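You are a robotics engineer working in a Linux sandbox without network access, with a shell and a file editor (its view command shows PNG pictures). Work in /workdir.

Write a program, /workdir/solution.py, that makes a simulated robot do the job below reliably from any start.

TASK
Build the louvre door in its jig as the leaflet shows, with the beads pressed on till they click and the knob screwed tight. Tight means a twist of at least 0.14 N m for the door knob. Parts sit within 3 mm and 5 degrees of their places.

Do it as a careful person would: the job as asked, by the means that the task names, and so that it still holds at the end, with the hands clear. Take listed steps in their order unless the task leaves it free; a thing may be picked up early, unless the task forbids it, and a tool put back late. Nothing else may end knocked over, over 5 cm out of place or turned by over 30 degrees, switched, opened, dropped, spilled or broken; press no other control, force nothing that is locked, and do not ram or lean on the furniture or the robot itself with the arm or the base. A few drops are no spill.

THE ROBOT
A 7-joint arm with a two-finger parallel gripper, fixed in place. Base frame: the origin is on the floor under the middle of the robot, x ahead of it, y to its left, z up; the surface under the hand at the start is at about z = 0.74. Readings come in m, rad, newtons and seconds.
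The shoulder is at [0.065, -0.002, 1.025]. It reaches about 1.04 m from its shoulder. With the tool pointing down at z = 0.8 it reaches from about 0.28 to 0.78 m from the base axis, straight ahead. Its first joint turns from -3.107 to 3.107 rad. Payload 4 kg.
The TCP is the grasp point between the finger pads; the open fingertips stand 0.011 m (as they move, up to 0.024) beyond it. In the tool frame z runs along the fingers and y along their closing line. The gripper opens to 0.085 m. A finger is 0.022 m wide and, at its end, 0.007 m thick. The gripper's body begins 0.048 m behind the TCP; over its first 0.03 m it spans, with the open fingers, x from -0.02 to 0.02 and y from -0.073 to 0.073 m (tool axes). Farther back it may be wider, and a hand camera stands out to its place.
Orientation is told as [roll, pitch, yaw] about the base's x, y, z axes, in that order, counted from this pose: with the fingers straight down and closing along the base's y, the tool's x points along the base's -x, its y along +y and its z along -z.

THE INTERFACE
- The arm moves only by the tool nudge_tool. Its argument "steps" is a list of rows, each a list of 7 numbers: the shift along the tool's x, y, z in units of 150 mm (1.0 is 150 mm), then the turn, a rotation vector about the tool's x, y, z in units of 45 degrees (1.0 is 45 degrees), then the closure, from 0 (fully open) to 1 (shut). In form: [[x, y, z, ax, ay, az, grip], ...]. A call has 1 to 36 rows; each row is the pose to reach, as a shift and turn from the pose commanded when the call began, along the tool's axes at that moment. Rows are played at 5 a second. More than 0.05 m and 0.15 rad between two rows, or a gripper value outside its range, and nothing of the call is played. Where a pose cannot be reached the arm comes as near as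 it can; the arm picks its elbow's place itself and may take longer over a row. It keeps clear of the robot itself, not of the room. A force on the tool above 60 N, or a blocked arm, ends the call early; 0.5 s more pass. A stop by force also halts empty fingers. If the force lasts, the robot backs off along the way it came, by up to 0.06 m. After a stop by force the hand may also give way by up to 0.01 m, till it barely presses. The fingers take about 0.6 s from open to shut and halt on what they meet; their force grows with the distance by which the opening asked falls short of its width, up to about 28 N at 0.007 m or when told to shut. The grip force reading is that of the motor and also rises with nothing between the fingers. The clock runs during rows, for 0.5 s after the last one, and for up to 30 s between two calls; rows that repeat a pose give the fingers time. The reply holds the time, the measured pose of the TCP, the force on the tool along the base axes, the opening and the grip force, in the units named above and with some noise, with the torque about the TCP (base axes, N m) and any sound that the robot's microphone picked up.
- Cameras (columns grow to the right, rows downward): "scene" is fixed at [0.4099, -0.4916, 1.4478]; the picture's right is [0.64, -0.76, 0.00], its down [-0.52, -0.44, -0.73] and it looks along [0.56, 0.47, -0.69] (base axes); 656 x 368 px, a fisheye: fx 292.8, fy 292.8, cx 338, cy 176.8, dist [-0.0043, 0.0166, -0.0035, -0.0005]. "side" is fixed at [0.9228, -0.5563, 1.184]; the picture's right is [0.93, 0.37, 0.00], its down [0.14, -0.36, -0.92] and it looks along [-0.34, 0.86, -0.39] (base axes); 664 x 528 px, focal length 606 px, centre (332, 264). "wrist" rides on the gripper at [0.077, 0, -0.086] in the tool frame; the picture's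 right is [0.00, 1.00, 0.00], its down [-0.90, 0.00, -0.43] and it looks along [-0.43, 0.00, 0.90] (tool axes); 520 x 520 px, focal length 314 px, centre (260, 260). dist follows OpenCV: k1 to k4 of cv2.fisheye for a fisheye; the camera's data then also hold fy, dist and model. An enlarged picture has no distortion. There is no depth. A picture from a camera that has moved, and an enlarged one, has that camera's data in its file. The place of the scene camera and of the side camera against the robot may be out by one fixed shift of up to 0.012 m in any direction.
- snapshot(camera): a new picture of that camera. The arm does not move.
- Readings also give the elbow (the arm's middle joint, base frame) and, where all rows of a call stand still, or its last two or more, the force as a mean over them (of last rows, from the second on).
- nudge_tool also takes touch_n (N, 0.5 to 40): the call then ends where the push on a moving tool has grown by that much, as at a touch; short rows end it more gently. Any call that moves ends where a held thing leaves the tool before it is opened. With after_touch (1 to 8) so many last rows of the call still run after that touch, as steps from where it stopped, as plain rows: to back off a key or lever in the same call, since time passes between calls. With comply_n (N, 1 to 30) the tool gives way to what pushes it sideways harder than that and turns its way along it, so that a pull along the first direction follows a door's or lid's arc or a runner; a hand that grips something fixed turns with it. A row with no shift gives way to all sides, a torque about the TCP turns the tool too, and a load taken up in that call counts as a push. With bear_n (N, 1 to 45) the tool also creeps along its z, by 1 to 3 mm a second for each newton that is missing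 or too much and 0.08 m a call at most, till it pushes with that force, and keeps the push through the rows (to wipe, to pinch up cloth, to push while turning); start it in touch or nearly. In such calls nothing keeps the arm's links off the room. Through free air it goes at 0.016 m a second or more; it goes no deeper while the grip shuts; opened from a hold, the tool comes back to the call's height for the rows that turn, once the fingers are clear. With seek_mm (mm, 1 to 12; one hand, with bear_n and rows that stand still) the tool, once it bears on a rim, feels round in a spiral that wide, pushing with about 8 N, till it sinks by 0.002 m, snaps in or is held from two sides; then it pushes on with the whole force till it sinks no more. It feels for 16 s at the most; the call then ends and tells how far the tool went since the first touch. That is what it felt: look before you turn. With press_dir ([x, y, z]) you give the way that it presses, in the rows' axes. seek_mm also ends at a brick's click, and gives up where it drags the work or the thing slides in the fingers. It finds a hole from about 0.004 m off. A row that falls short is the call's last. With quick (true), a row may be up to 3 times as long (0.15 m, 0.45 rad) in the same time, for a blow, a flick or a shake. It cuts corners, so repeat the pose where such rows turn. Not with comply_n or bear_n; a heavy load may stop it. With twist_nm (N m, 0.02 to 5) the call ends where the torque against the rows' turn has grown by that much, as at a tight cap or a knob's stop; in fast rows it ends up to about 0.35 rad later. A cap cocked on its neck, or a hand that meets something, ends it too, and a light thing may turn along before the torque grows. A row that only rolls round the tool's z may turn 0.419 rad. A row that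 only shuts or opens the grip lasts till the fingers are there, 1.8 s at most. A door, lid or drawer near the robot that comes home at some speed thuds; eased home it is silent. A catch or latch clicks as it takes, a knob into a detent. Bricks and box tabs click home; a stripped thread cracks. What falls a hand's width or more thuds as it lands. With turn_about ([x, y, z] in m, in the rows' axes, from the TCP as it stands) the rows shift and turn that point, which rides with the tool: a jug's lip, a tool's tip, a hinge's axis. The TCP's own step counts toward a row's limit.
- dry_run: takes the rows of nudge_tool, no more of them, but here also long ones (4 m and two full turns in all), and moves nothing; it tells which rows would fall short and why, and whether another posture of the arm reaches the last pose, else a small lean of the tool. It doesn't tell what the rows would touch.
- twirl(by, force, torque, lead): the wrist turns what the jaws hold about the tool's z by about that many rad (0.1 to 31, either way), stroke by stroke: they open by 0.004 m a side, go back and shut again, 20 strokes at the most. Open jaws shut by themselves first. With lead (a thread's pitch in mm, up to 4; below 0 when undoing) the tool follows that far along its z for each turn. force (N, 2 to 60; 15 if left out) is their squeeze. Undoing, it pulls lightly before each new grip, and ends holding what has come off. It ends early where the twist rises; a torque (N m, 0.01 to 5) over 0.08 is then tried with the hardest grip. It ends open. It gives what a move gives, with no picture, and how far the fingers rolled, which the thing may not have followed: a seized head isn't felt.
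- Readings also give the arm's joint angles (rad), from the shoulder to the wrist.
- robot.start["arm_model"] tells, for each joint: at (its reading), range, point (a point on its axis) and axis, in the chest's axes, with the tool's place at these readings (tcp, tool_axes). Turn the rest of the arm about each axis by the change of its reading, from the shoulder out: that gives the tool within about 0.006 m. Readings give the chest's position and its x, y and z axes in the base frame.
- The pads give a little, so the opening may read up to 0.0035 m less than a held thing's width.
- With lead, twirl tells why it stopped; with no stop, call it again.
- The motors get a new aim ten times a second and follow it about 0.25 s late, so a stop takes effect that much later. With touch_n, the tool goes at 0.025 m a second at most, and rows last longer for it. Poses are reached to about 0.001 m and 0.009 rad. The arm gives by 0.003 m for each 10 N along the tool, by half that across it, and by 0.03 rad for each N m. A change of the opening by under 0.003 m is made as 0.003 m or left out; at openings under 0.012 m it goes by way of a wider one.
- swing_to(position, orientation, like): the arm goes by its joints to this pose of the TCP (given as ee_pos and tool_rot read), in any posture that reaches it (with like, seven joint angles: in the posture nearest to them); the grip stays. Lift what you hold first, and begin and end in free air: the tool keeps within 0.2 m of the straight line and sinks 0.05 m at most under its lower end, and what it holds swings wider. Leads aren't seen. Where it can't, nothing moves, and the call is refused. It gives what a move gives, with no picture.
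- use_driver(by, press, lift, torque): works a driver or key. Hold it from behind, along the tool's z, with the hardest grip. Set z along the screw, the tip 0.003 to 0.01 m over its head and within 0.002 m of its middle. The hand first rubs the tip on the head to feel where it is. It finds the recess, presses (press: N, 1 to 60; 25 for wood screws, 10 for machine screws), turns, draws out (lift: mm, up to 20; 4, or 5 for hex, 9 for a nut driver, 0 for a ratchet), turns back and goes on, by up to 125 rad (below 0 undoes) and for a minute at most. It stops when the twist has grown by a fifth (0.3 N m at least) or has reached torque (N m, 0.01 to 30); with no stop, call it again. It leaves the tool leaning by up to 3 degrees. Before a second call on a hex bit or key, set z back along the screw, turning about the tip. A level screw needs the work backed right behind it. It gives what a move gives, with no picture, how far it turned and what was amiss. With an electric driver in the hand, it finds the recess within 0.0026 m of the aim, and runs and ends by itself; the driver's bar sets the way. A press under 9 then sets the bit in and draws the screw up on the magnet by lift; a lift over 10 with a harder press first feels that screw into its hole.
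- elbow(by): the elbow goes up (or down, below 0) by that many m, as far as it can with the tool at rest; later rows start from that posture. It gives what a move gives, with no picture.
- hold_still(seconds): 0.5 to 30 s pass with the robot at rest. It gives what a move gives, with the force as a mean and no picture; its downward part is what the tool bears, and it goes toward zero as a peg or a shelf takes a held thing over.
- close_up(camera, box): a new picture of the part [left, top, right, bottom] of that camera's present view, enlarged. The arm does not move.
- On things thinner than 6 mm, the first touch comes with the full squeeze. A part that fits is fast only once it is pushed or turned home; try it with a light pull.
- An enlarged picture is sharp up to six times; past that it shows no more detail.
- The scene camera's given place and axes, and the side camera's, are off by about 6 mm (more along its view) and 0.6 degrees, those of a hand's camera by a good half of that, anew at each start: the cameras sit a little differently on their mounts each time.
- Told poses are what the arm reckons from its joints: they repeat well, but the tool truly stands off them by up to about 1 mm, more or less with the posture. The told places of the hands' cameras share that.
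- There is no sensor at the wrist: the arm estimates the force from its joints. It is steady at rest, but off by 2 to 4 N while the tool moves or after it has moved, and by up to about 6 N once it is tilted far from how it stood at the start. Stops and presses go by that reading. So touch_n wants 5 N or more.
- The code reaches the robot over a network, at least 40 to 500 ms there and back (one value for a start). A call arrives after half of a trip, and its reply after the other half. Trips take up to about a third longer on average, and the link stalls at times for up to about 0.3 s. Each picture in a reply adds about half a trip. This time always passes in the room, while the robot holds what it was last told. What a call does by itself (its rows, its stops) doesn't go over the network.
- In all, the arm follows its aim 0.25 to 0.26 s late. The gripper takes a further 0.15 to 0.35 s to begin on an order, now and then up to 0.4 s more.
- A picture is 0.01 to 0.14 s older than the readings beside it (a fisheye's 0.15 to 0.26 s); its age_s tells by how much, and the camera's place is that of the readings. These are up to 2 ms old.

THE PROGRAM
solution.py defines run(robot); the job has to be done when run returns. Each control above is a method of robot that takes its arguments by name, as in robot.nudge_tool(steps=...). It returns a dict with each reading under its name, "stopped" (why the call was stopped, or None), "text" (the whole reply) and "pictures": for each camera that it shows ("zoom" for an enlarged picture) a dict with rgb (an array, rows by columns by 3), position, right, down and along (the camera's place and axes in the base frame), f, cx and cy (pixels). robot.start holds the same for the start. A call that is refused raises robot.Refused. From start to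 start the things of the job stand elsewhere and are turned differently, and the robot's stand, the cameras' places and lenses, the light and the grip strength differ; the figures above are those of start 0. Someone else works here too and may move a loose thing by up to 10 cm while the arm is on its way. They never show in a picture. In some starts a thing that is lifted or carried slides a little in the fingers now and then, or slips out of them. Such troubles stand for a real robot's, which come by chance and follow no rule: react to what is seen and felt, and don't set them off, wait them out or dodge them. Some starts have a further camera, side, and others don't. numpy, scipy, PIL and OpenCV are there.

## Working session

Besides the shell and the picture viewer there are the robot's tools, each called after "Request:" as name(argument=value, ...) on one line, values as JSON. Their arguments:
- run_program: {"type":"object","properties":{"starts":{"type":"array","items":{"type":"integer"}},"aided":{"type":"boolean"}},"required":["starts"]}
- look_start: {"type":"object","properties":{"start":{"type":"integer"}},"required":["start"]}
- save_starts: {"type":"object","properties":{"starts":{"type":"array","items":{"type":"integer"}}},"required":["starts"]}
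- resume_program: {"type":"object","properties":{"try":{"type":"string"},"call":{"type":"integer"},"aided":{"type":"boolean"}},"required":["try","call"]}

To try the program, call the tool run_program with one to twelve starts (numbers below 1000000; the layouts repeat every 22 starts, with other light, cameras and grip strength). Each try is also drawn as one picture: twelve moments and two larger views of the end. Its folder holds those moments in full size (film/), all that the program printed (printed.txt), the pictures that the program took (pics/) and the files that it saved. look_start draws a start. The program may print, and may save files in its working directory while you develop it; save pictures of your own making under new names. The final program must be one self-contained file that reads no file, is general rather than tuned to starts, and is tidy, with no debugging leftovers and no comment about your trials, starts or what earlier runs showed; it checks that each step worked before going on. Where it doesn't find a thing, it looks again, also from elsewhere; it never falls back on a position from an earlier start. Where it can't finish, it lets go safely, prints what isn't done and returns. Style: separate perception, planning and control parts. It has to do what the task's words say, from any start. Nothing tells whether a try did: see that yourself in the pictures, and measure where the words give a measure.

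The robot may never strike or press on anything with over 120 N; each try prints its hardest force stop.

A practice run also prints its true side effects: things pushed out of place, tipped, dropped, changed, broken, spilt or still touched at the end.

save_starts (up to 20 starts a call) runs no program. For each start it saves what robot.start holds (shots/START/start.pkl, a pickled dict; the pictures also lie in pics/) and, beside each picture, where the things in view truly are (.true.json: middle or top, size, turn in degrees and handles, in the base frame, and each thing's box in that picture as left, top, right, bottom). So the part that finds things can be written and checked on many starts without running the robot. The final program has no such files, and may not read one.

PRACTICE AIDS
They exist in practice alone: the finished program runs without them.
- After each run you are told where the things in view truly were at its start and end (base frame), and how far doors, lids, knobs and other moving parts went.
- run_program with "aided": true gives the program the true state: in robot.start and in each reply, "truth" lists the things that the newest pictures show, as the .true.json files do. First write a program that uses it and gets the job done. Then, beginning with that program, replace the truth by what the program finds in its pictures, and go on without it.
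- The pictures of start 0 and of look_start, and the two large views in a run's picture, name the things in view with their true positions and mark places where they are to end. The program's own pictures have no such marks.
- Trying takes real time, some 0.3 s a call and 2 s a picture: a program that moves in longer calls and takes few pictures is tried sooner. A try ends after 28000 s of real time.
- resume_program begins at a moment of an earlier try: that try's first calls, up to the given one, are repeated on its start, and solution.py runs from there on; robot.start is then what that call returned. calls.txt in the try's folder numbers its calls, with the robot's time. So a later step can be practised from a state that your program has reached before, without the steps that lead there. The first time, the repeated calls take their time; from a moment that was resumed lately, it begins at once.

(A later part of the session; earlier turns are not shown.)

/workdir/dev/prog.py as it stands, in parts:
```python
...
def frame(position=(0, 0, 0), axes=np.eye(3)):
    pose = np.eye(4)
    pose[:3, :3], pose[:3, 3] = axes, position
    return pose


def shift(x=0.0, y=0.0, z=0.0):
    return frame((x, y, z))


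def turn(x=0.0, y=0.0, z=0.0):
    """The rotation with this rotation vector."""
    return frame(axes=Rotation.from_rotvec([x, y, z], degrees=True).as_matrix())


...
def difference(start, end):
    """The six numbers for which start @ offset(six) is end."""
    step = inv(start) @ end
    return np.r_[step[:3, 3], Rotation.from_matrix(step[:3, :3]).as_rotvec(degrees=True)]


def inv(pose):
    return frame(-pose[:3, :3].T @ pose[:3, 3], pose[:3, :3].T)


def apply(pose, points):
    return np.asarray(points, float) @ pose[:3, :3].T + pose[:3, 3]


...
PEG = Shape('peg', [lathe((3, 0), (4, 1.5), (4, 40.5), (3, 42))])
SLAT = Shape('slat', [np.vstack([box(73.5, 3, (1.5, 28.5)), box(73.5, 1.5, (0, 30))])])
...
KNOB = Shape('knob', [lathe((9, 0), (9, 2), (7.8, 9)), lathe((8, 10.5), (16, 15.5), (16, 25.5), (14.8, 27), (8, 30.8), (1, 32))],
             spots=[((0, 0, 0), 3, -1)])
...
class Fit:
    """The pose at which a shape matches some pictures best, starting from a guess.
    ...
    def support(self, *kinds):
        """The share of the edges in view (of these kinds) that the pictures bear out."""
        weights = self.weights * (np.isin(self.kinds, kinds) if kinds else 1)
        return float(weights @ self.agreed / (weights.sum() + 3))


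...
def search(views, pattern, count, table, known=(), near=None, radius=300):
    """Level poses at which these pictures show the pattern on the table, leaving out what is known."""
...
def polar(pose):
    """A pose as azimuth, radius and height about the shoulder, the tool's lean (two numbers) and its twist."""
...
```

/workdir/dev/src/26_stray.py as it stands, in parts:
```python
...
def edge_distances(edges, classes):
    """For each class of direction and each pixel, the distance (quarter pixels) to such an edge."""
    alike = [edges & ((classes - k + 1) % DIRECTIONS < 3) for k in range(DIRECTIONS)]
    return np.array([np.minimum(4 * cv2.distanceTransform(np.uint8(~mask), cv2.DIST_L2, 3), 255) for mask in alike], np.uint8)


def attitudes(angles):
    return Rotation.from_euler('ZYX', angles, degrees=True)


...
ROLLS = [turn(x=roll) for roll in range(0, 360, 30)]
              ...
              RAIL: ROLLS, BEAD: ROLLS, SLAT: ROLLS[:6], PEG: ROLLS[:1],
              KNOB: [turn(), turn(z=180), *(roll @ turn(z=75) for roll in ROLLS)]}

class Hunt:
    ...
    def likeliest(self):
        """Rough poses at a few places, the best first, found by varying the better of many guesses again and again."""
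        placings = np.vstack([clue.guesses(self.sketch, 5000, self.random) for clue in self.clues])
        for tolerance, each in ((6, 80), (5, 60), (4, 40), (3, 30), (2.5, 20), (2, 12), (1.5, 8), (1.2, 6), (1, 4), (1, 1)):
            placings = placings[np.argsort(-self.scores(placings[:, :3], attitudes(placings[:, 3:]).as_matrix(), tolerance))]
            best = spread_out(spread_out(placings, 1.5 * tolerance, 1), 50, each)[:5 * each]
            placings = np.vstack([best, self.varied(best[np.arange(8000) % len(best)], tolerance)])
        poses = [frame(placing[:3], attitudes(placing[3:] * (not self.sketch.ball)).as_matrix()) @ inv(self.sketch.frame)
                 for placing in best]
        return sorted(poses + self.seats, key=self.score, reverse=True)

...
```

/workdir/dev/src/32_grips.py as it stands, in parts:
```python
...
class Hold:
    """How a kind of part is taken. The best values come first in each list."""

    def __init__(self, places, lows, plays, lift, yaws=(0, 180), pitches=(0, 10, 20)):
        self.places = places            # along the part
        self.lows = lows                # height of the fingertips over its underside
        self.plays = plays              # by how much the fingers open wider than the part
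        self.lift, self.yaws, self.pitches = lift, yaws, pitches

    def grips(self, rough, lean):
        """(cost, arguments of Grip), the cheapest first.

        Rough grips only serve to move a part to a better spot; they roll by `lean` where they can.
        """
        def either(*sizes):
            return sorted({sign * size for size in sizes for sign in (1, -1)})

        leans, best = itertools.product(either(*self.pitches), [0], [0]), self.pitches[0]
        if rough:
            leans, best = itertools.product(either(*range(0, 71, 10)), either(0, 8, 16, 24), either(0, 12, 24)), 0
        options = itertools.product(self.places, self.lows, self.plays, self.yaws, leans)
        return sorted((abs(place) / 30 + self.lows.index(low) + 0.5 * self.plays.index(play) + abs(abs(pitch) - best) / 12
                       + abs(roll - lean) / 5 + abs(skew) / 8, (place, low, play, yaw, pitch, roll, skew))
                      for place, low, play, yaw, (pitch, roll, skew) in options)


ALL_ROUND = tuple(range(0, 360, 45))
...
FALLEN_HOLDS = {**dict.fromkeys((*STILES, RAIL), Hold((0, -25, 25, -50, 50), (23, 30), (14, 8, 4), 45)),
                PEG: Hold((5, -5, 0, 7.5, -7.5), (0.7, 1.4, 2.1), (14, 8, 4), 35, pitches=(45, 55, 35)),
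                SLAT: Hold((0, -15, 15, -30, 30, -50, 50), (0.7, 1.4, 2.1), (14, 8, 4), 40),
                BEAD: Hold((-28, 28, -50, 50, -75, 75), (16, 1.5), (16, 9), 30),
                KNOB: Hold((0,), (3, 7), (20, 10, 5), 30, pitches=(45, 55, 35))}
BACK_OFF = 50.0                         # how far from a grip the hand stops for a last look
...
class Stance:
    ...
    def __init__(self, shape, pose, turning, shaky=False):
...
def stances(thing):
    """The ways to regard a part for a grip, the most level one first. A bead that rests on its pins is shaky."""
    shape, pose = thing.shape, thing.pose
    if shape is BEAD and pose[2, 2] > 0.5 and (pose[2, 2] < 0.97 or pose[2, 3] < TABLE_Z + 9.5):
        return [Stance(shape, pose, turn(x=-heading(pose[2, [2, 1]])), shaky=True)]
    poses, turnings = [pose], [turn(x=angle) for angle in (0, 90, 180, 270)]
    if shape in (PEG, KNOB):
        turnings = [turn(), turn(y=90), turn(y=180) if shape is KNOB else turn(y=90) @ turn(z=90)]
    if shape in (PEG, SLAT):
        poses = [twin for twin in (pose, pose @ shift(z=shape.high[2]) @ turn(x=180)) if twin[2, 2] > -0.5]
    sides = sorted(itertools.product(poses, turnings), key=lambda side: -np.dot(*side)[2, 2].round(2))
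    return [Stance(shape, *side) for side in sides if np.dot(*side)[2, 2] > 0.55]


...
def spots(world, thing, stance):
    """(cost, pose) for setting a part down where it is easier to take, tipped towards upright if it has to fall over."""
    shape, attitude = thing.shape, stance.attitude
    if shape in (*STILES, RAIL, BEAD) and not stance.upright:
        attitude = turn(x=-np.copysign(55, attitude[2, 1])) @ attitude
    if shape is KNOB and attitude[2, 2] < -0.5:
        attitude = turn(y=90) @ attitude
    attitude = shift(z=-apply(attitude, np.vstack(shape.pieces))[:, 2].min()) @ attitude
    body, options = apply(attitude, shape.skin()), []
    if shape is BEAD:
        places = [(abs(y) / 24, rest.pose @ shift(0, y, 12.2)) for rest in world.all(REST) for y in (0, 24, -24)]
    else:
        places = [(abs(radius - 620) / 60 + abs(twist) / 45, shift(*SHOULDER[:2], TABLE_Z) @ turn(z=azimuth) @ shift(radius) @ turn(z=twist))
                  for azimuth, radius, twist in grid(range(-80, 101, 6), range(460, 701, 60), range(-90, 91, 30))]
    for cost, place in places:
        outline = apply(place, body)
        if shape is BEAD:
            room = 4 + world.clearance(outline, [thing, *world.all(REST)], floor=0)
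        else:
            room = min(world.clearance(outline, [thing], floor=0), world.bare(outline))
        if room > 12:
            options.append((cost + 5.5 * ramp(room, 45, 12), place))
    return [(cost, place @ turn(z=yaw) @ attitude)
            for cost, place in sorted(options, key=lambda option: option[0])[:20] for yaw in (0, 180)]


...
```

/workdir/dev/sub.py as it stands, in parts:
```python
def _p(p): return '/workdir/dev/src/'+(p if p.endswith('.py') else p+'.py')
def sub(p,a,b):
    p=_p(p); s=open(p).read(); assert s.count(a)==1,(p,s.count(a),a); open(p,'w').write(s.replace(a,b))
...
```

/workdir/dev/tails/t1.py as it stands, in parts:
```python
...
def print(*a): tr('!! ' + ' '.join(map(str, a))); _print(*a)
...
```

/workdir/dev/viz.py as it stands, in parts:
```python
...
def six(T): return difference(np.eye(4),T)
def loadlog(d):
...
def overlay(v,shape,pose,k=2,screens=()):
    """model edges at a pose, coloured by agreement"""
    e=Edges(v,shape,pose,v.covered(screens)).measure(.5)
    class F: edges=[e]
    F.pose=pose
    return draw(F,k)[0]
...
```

View /workdir/tmp/a.png

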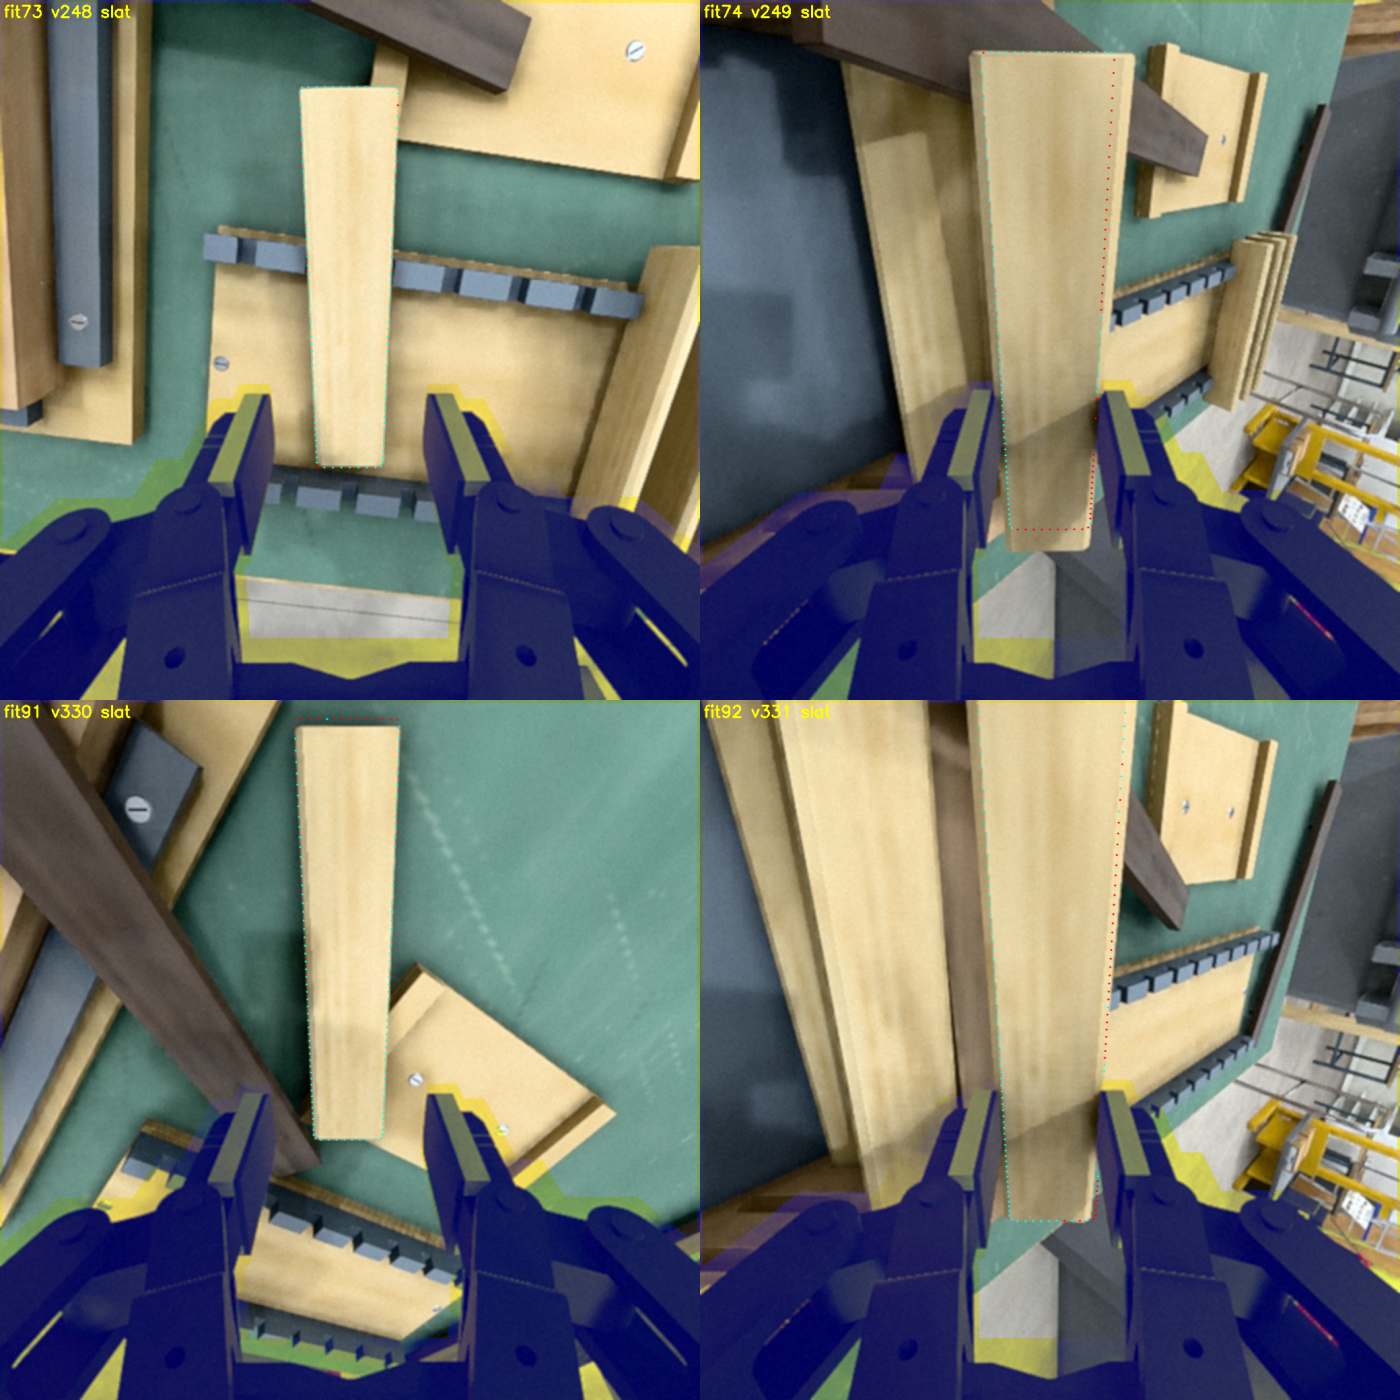

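```bash
cd /workdir; cat > tmp/e1.py <<'E'
import sys,re,glob; sys.path.insert(0,'dev')
from viz import *
for d in sorted(glob.glob('runs/02[89]_*')):
    run=d[5:]
    try: T=open(d+'/trace.txt').read().split('\n')
    except: continue
    ids=[]
    for k,l in enumerate(T):
        if 'TAKE slat' in l and 'w=30' in l:
            f=[m for m in T[k+1:k+22] if re.match(r'\s+fit\d+ slat',m) or m.startswith('!!') or 'LEAVE' in m or 'push short' in m]
            if len(f)>1 and 'fit' in f[0] and 'fit' in f[1]: ids.append((int(re.search(r'fit(\d+)',f[1])[1]), f[2:3]))
    if not ids: continue
    V,X=loadlog(run)
    for i,nxt in ids:
        _,vs,name,guess,pose,scr=X['fits'][i]
        v=V[vs[0]]; base=shift(z=15)@turn(x=90)
        out=[]
        for dz,dp in ((0,0),(2.5,2),(-2.5,-2)):
            g=pose@base@shift(z=dz)@turn(y=dp)@inv(base)
            f=Fit([v],SLAT,g,(3,0.3,2,0.4,3,0.3),reach=3,pivot=base)
            out.append(f'{difference(pose@base,f.pose@base)[[0,2,4]].round(1)} {f.support():.2f}')
        print(run,i,*out,str(nxt)[:40])
E
python3 tmp/e1.py; python3 - <<'E'
import sys; sys.path.insert(0,'/workdir/dev')
from viz import *
for s in (100,101,103,105,106,110):
    V,X=loadlog(f'029_start{s}'); J=X['J']; print(s, apply(inv(J),np.c_[X['table'],np.full(4,740)])[:,:2].round().tolist(), [ (n,difference(J,p)[[0,1,5]].round(1).tolist()) for n,p in X['things'] if n in('slat rack','bead rest')], polar(J)[:2].round())
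E
```

```text
029_start100 97 [-0.6  4.2 -2.9] 0.78 [-0.6  4.3 -3. ] 0.78 [-0.6  4.2 -2.9] 0.78 []
029_start104 58 [-0.1  4.  -3.3] 0.78 [-0.2  4.2 -3.2] 0.80 [-0.2  4.2 -3.2] 0.80 []
029_start106 65 [-0.  -0.6  0.5] 0.72 [-0.  -0.6  0.4] 0.72 [-0.  -0.6  0.5] 0.72 []
029_start106 74 [2.  8.7 5.5] 0.85 [2.  8.7 5.5] 0.85 [0.9 4.  1.2] 0.81 []
029_start106 76 [-1.4  2.7 -0.2] 0.74 [ 3.3  2.8 -0.1] 0.78 [-1.3  2.6 -0.3] 0.74 ['!! slat 5: the slat does not go in']
029_start106 78 [ 1.9  5.5 -0. ] 0.93 [1.8 5.6 0.1] 0.92 [-2.4  5.6  0. ] 0.76 ['!! slat 5: the slat does not sit as it
029_start106 82 [-3.2 -6.2 -0.9] 0.92 [ 2.2 -6.2 -0.7] 0.77 [-1.3 -6.2 -0.8] 0.83 ['!! slat 5: the slat does not go in']
029_start106 92 [-6.5 -1.   5.3] 0.80 [-6.6 -0.9  5.3] 0.80 [-6.5 -1.   5.3] 0.80 ['!! slat 7: the slat does not go in']
029_start106 96 [-6.5 -3.2  7.1] 0.90 [-6.6 -3.1  7.1] 0.90 [-6.1 -3.3  7. ] 0.90 ['!! slat 7: the slat does not go in']
029_start109 61 [0.  0.6 0.4] 0.88 [0.  0.6 0.4] 0.88 [0.  0.6 0.4] 0.88 []
029_start110 66 [ 0.   3.6 -3.1] 0.77 [-0.1  3.8 -3.2] 0.77 [ 0.   3.6 -3.1] 0.77 []
029_start110 80 [ 0.8 -2.3  1.7] 0.89 [ 0.8 -2.2  1.6] 0.89 [ 0.8 -2.4  1.7] 0.89 ['  fit81 slat v[143] d=[ 0.12  0.04  3.
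029_start111 54 [-0.1  7.4 -0.3] 0.96 [-0.2  7.4 -0.2] 0.96 [-0.1  7.4 -0.3] 0.96 []
100 [[-619.0, -207.0], [617.0, -206.0], [617.0, 464.0], [-619.0, 463.0]] [('slat rack', [345.6, -96.2, 90.0]), ('bead rest', [344.8, 44.5, -179.8])] [ 34. 554.]
101 [[-609.0, -211.0], [616.0, -210.0], [615.0, 454.0], [-609.0, 454.0]] [('slat rack', [344.9, -93.9, 90.0]), ('bead rest', [344.8, 44.7, -179.9])] [ 33. 503.]
103 [[615.0, -208.0], [618.0, 454.0], [-610.0, 460.0], [-614.0, -202.0]] [('slat rack', [346.3, -97.5, 90.0]), ('bead rest', [345.2, 45.5, -179.9])] [-19. 451.]
105 [[-613.0, -209.0], [611.0, -208.0], [611.0, 457.0], [-614.0, 455.0]] [('slat rack', [345.5, -95.1, 90.1]), ('bead rest', [345.4, 44.9, -179.8])] [ 34. 553.]
106 [[-621.0, -208.0], [620.0, -204.0], [618.0, 472.0], [-623.0, 468.0]] [('slat rack', [346.1, -97.1, 90.6]), ('bead rest', [344.8, 45.7, -180.0])] [ 34. 553.]
110 [[-608.0, -215.0], [618.0, -212.0], [617.0, 459.0], [-610.0, 456.0]] [('slat rack', [346.3, -94.9, 90.6]), ('bead rest', [344.9, 45.1, -179.9])] [ 34. 554.]
```

```bash
cd /workdir; cat > tmp/e2.py <<'E'
import sys,re,glob; sys.path.insert(0,'dev')
from viz import *
ims=[]
for run,i in (('029_start100',97),('029_start111',54),('029_start110',66)):
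    V,X=loadlog(run); _,vs,name,guess,pose,scr=X['fits'][i]
    v=V[vs[0]]; base=shift(z=15)@turn(x=90)
    f=Fit([v],SLAT,pose,(3,0.3,2,0.4,3,0.3),reach=3,pivot=base)
    for p in (pose,f.pose): ims.append(overlay(v,SLAT,p,2)[:900,270:770])
    print(run, six(inv(v.hand)@pose@base), six(inv(v.hand)@f.pose@base))
cv2.imwrite('tmp/a.png',cv2.resize(np.hstack(ims),None,fx=.66,fy=.66,interpolation=cv2.INTER_AREA))
E
python3 tmp/e2.py; grep -n "fit54 slat" -B9 -A12 runs/029_start111/trace.txt | grep -v view | cut -c1-200 | sed 's/  */ /g'
```

```text
029_start100 [-0.55  0.12 21.58  0.01  0.12  0.01] [-1.18  0.66 25.81 -0.04 -2.83  0.34]
029_start111 [-1.37  0.15 21.44 -0.01 -0.11 -0.12] [-1.53  1.41 28.86  0.03 -0.39 -0.08]
029_start110 [-0.34  0.2  22.34 -0.03 -0.   -0.07] [-0.34  1.08 25.94 -0.09 -3.13  0.56]
405- fit53 slat v[88] d=[-0.37 0.33 0.1 -0. -0.04 0.02] sup=0.88/0.00 n=98
406- #320 nudge n=11 {'touch_n': 9} F=[ 0.2 0.1 -0.2] gap=44.5 | err=[-0. -0.5 -0.1 -0.1 0.1 0.1]
407- #321 nudge n=4 F=[ 0.3 0.2 -0.2] gap=30.0 | err=[ 0. -0.5 -0.4 -0.1 0.1 0.1]
408- #322 nudge n=7 F=[-0.3 -0.5 -0.9] gap=30.0 | err=[-0.4 0.4 -0.4 -0.1 0.1 0.1] part=[-57.2 -13.6 62.3]
409- #323 nudge n=9 F=[-0.6 0.6 -0.1] gap=30.0 | err=[-0.7 -0. -0.1 -0. 0.1 -0. ] part=[132. -0.7 51.1]
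410- #324 nudge n=12 {'touch_n': 8} F=[-0.9 1.1 0.6] gap=30.0 stopped in row 10: TOUCH' | err=[ -0.4 -0. -13. -0. 0.1 0.1] part=[132. -0.3 34. ]
411- #325 nudge n=2 F=[-0.6 1. -1.9] gap=30.0 | err=[ 0.1 -0. 0.5 0.1 0.1 0.1] part=[131.9 0.1 47.5]
412- #326 nudge n=13 F=[ 0.1 1.1 -0.4] gap=30.0 | err=[ 0. -0.1 0.4 -0.2 -0.2 -0.1] part=[130.1 -16.1 45.2]
414: fit54 slat v[89] d=[ 0.12 0.04 0.14 -0.01 0.12 0. ] sup=0.92/0.00 n=91
415- #328 nudge n=27 {'touch_n': 14} F=[-0.8 0.9 -0.5] gap=30.0 | err=[-0. -0.3 0.6 0.3 -0.1 -0.3] part=[111.1 1.2 26.1]
416- #329 nudge n=4 {'touch_n': 10} F=[ 0.2 -1.9 -2.6] gap=30.0 | err=[-0.4 -0.4 0.3 0.1 -0. -0.1] part=[105.6 -0.4 21.1]
417- #330 nudge n=4 F=[-0.2 1.8 0.2] gap=34.1 | err=[-0. -0.4 -0.4 0.2 -0. -0. ]
418- #331 nudge n=7 F=[ 0.1 -0.4 -0.6] gap=34.1 | err=[ 0.1 0.1 -0.3 0.1 -0. -0.1]
419- #332 nudge n=4 F=[ 0.2 -0.7 -0.8] gap=0.0 | err=[ 0.1 0.1 -0.1 0. -0. -0. ]
420- #333 nudge n=15 F=[ 0.2 0.2 -0.1] gap=0.0 | err=[-0.1 0.3 0.2 -0.1 0.2 -0.1]
421- #334 nudge n=11 {'touch_n': 10} F=[1.5 0. 0. ] gap=0.0 | err=[ 0.1 -0.2 0. -0.1 0.2 -0.1]
422- #335 nudge n=6 F=[-0.4 -1.2 0.2] gap=0.0 | err=[ 0.4 -0.5 0.7 -0.1 0.2 -0.1]
423- push short -0.11
425- fit55 slat v[90] d=[ 0.51 -1.23 -0.24 -0.14 0.02 0.02] sup=0.87/0.00 n=63
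426-== 9 slat 2
```

View /workdir/tmp/a.png

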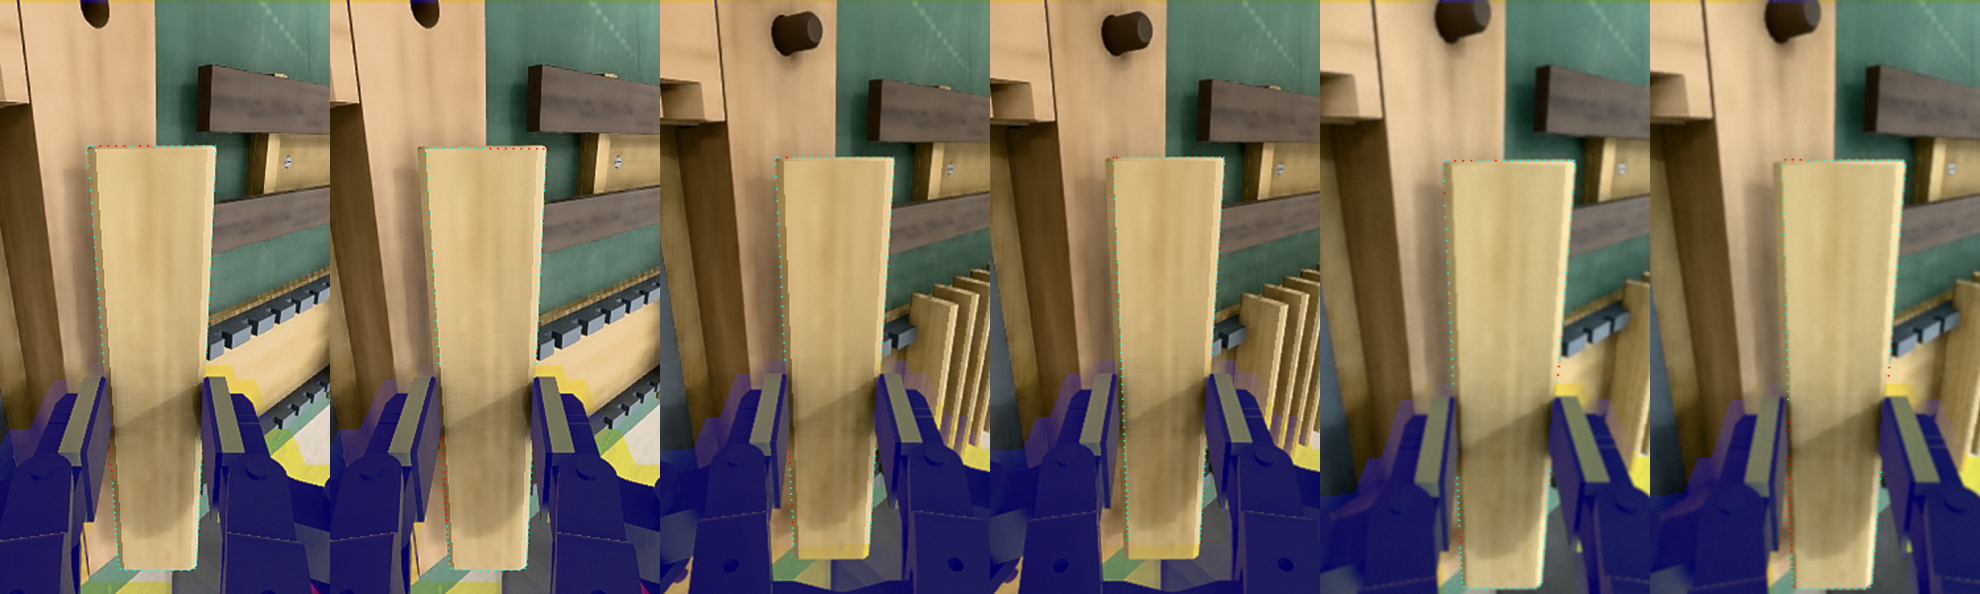

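```bash
cd /workdir; cat dev/sub.py; cat > tmp/ed1.py <<'E'
import sys; sys.path.insert(0,'/workdir/dev')
from sub import *
S='/workdir/dev/src/'
# ---- stray
f='26_stray.py'
sub(f,"np.minimum(4 * cv2.distanceTransform(np.uint8(~mask), cv2.DIST_L2, 3), 255) for mask","4 * np.minimum(cv2.distanceTransform(np.uint8(~mask), cv2.DIST_L2, 3), 63) for mask")
sub(f,"KNOB: [turn(), turn(z=180), *(roll @ turn(z=75) for roll in ROLLS)]}","KNOB: [turn(), turn(z=180), *(roll @ turn(z=90) for roll in ROLLS)]}")
sub(f,"""        poses = [frame(placing[:3], attitudes(placing[3:] * (not self.sketch.ball)).as_matrix()) @ inv(self.sketch.frame)
                 for placing in best]
""","""        if self.sketch.ball:
            best[:, 3:] = 0, -90, 0
        poses = [frame(placing[:3], attitudes(placing[3:]).as_matrix()) @ inv(self.sketch.frame) for placing in best]
""")
# ---- grips
f='32_grips.py'
sub(f,"def __init__(self, places, lows, plays, lift, yaws=(0, 180), pitches=(0, 10, 20)):","def __init__(self, places, lows, plays, lift, yaws=(0, 180), pitches=(0, 10, 20), sink=0):")
sub(f,"""        self.lift, self.yaws, self.pitches = lift, yaws, pitches
""","""        self.sink = sink                # how much deeper they then go, unless they touch down
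        self.lift, self.yaws, self.pitches = lift, yaws, pitches
""")
sub(f,"""        leans, best = itertools.product(either(*self.pitches), [0], [0]), self.pitches[0]
        if rough:
            leans, best = itertools.product(either(*range(0, 71, 10)), either(0, 8, 16, 24), either(0, 12, 24)), 0
""","""        leans, best = itertools.product(either(*self.pitches), [0], [0]), self.pitches[0]
        if rough:
            leans = itertools.product(either(*range(0, 71, 10)), either(0, 8, 16, 24), either(0, 12, 24))
""")
sub(f,"PEG: Hold((5, -5, 0, 7.5, -7.5), (0.7, 1.4, 2.1), (14, 8, 4), 35, pitches=(45, 55, 35)),","PEG: Hold((0, 5, -5, 10, -10), (0.7, 1.4, 2.1), (14, 8, 4), 35, pitches=[50], sink=3),")
sub(f,"SLAT: Hold((0, -15, 15, -30, 30, -50, 50), (0.7, 1.4, 2.1), (14, 8, 4), 40),","SLAT: Hold((0, -15, 15, -30, 30, -50, 50), (0.7, 1.4, 2.1), (14, 8, 4), 40, sink=4),")
sub(f,"KNOB: Hold((0,), (3, 7), (20, 10, 5), 30, pitches=(45, 55, 35))}","KNOB: Hold((0,), (3, 7), (20, 10, 5), 30, pitches=[50])}")
sub(f,"""        poses = [twin for twin in (pose, pose @ shift(z=shape.high[2]) @ turn(x=180)) if twin[2, 2] > -0.5]
""","""        poses = [twin for twin in (pose, pose @ shift(z=shape.high[2]) @ turn(x=180)) if twin[2, 2] > -0.5]
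    if shape is KNOB and pose[2, 2] < -0.9:
        poses = [pose @ turn(z=yaw) for yaw in ALL_ROUND[:4]]
""")
sub(f,"""    if shape is KNOB and attitude[2, 2] < -0.5:
        attitude = turn(y=90) @ attitude
""","""    if shape in (PEG, KNOB):
        attitude = turn(y=90) if attitude[2, 2] < -0.5 else np.eye(4)
""")
E
python3 tmp/ed1.py && grep -n "turn(y=180)" dev/src/32_grips.py
```

```text
def _p(p): return '/workdir/dev/src/'+(p if p.endswith('.py') else p+'.py')
def sub(p,a,b):
    p=_p(p); s=open(p).read(); assert s.count(a)==1,(p,s.count(a),a); open(p,'w').write(s.replace(a,b))
def between(p,a,b,new):
    p=_p(p); s=open(p).read(); i=s.index(a); j=s.index(b,i) if b else len(s); open(p,'w').write(s[:i]+new+s[j:])
68:        turnings = [turn(), turn(y=90), turn(y=180) if shape is KNOB else turn(y=90) @ turn(z=90)]
```

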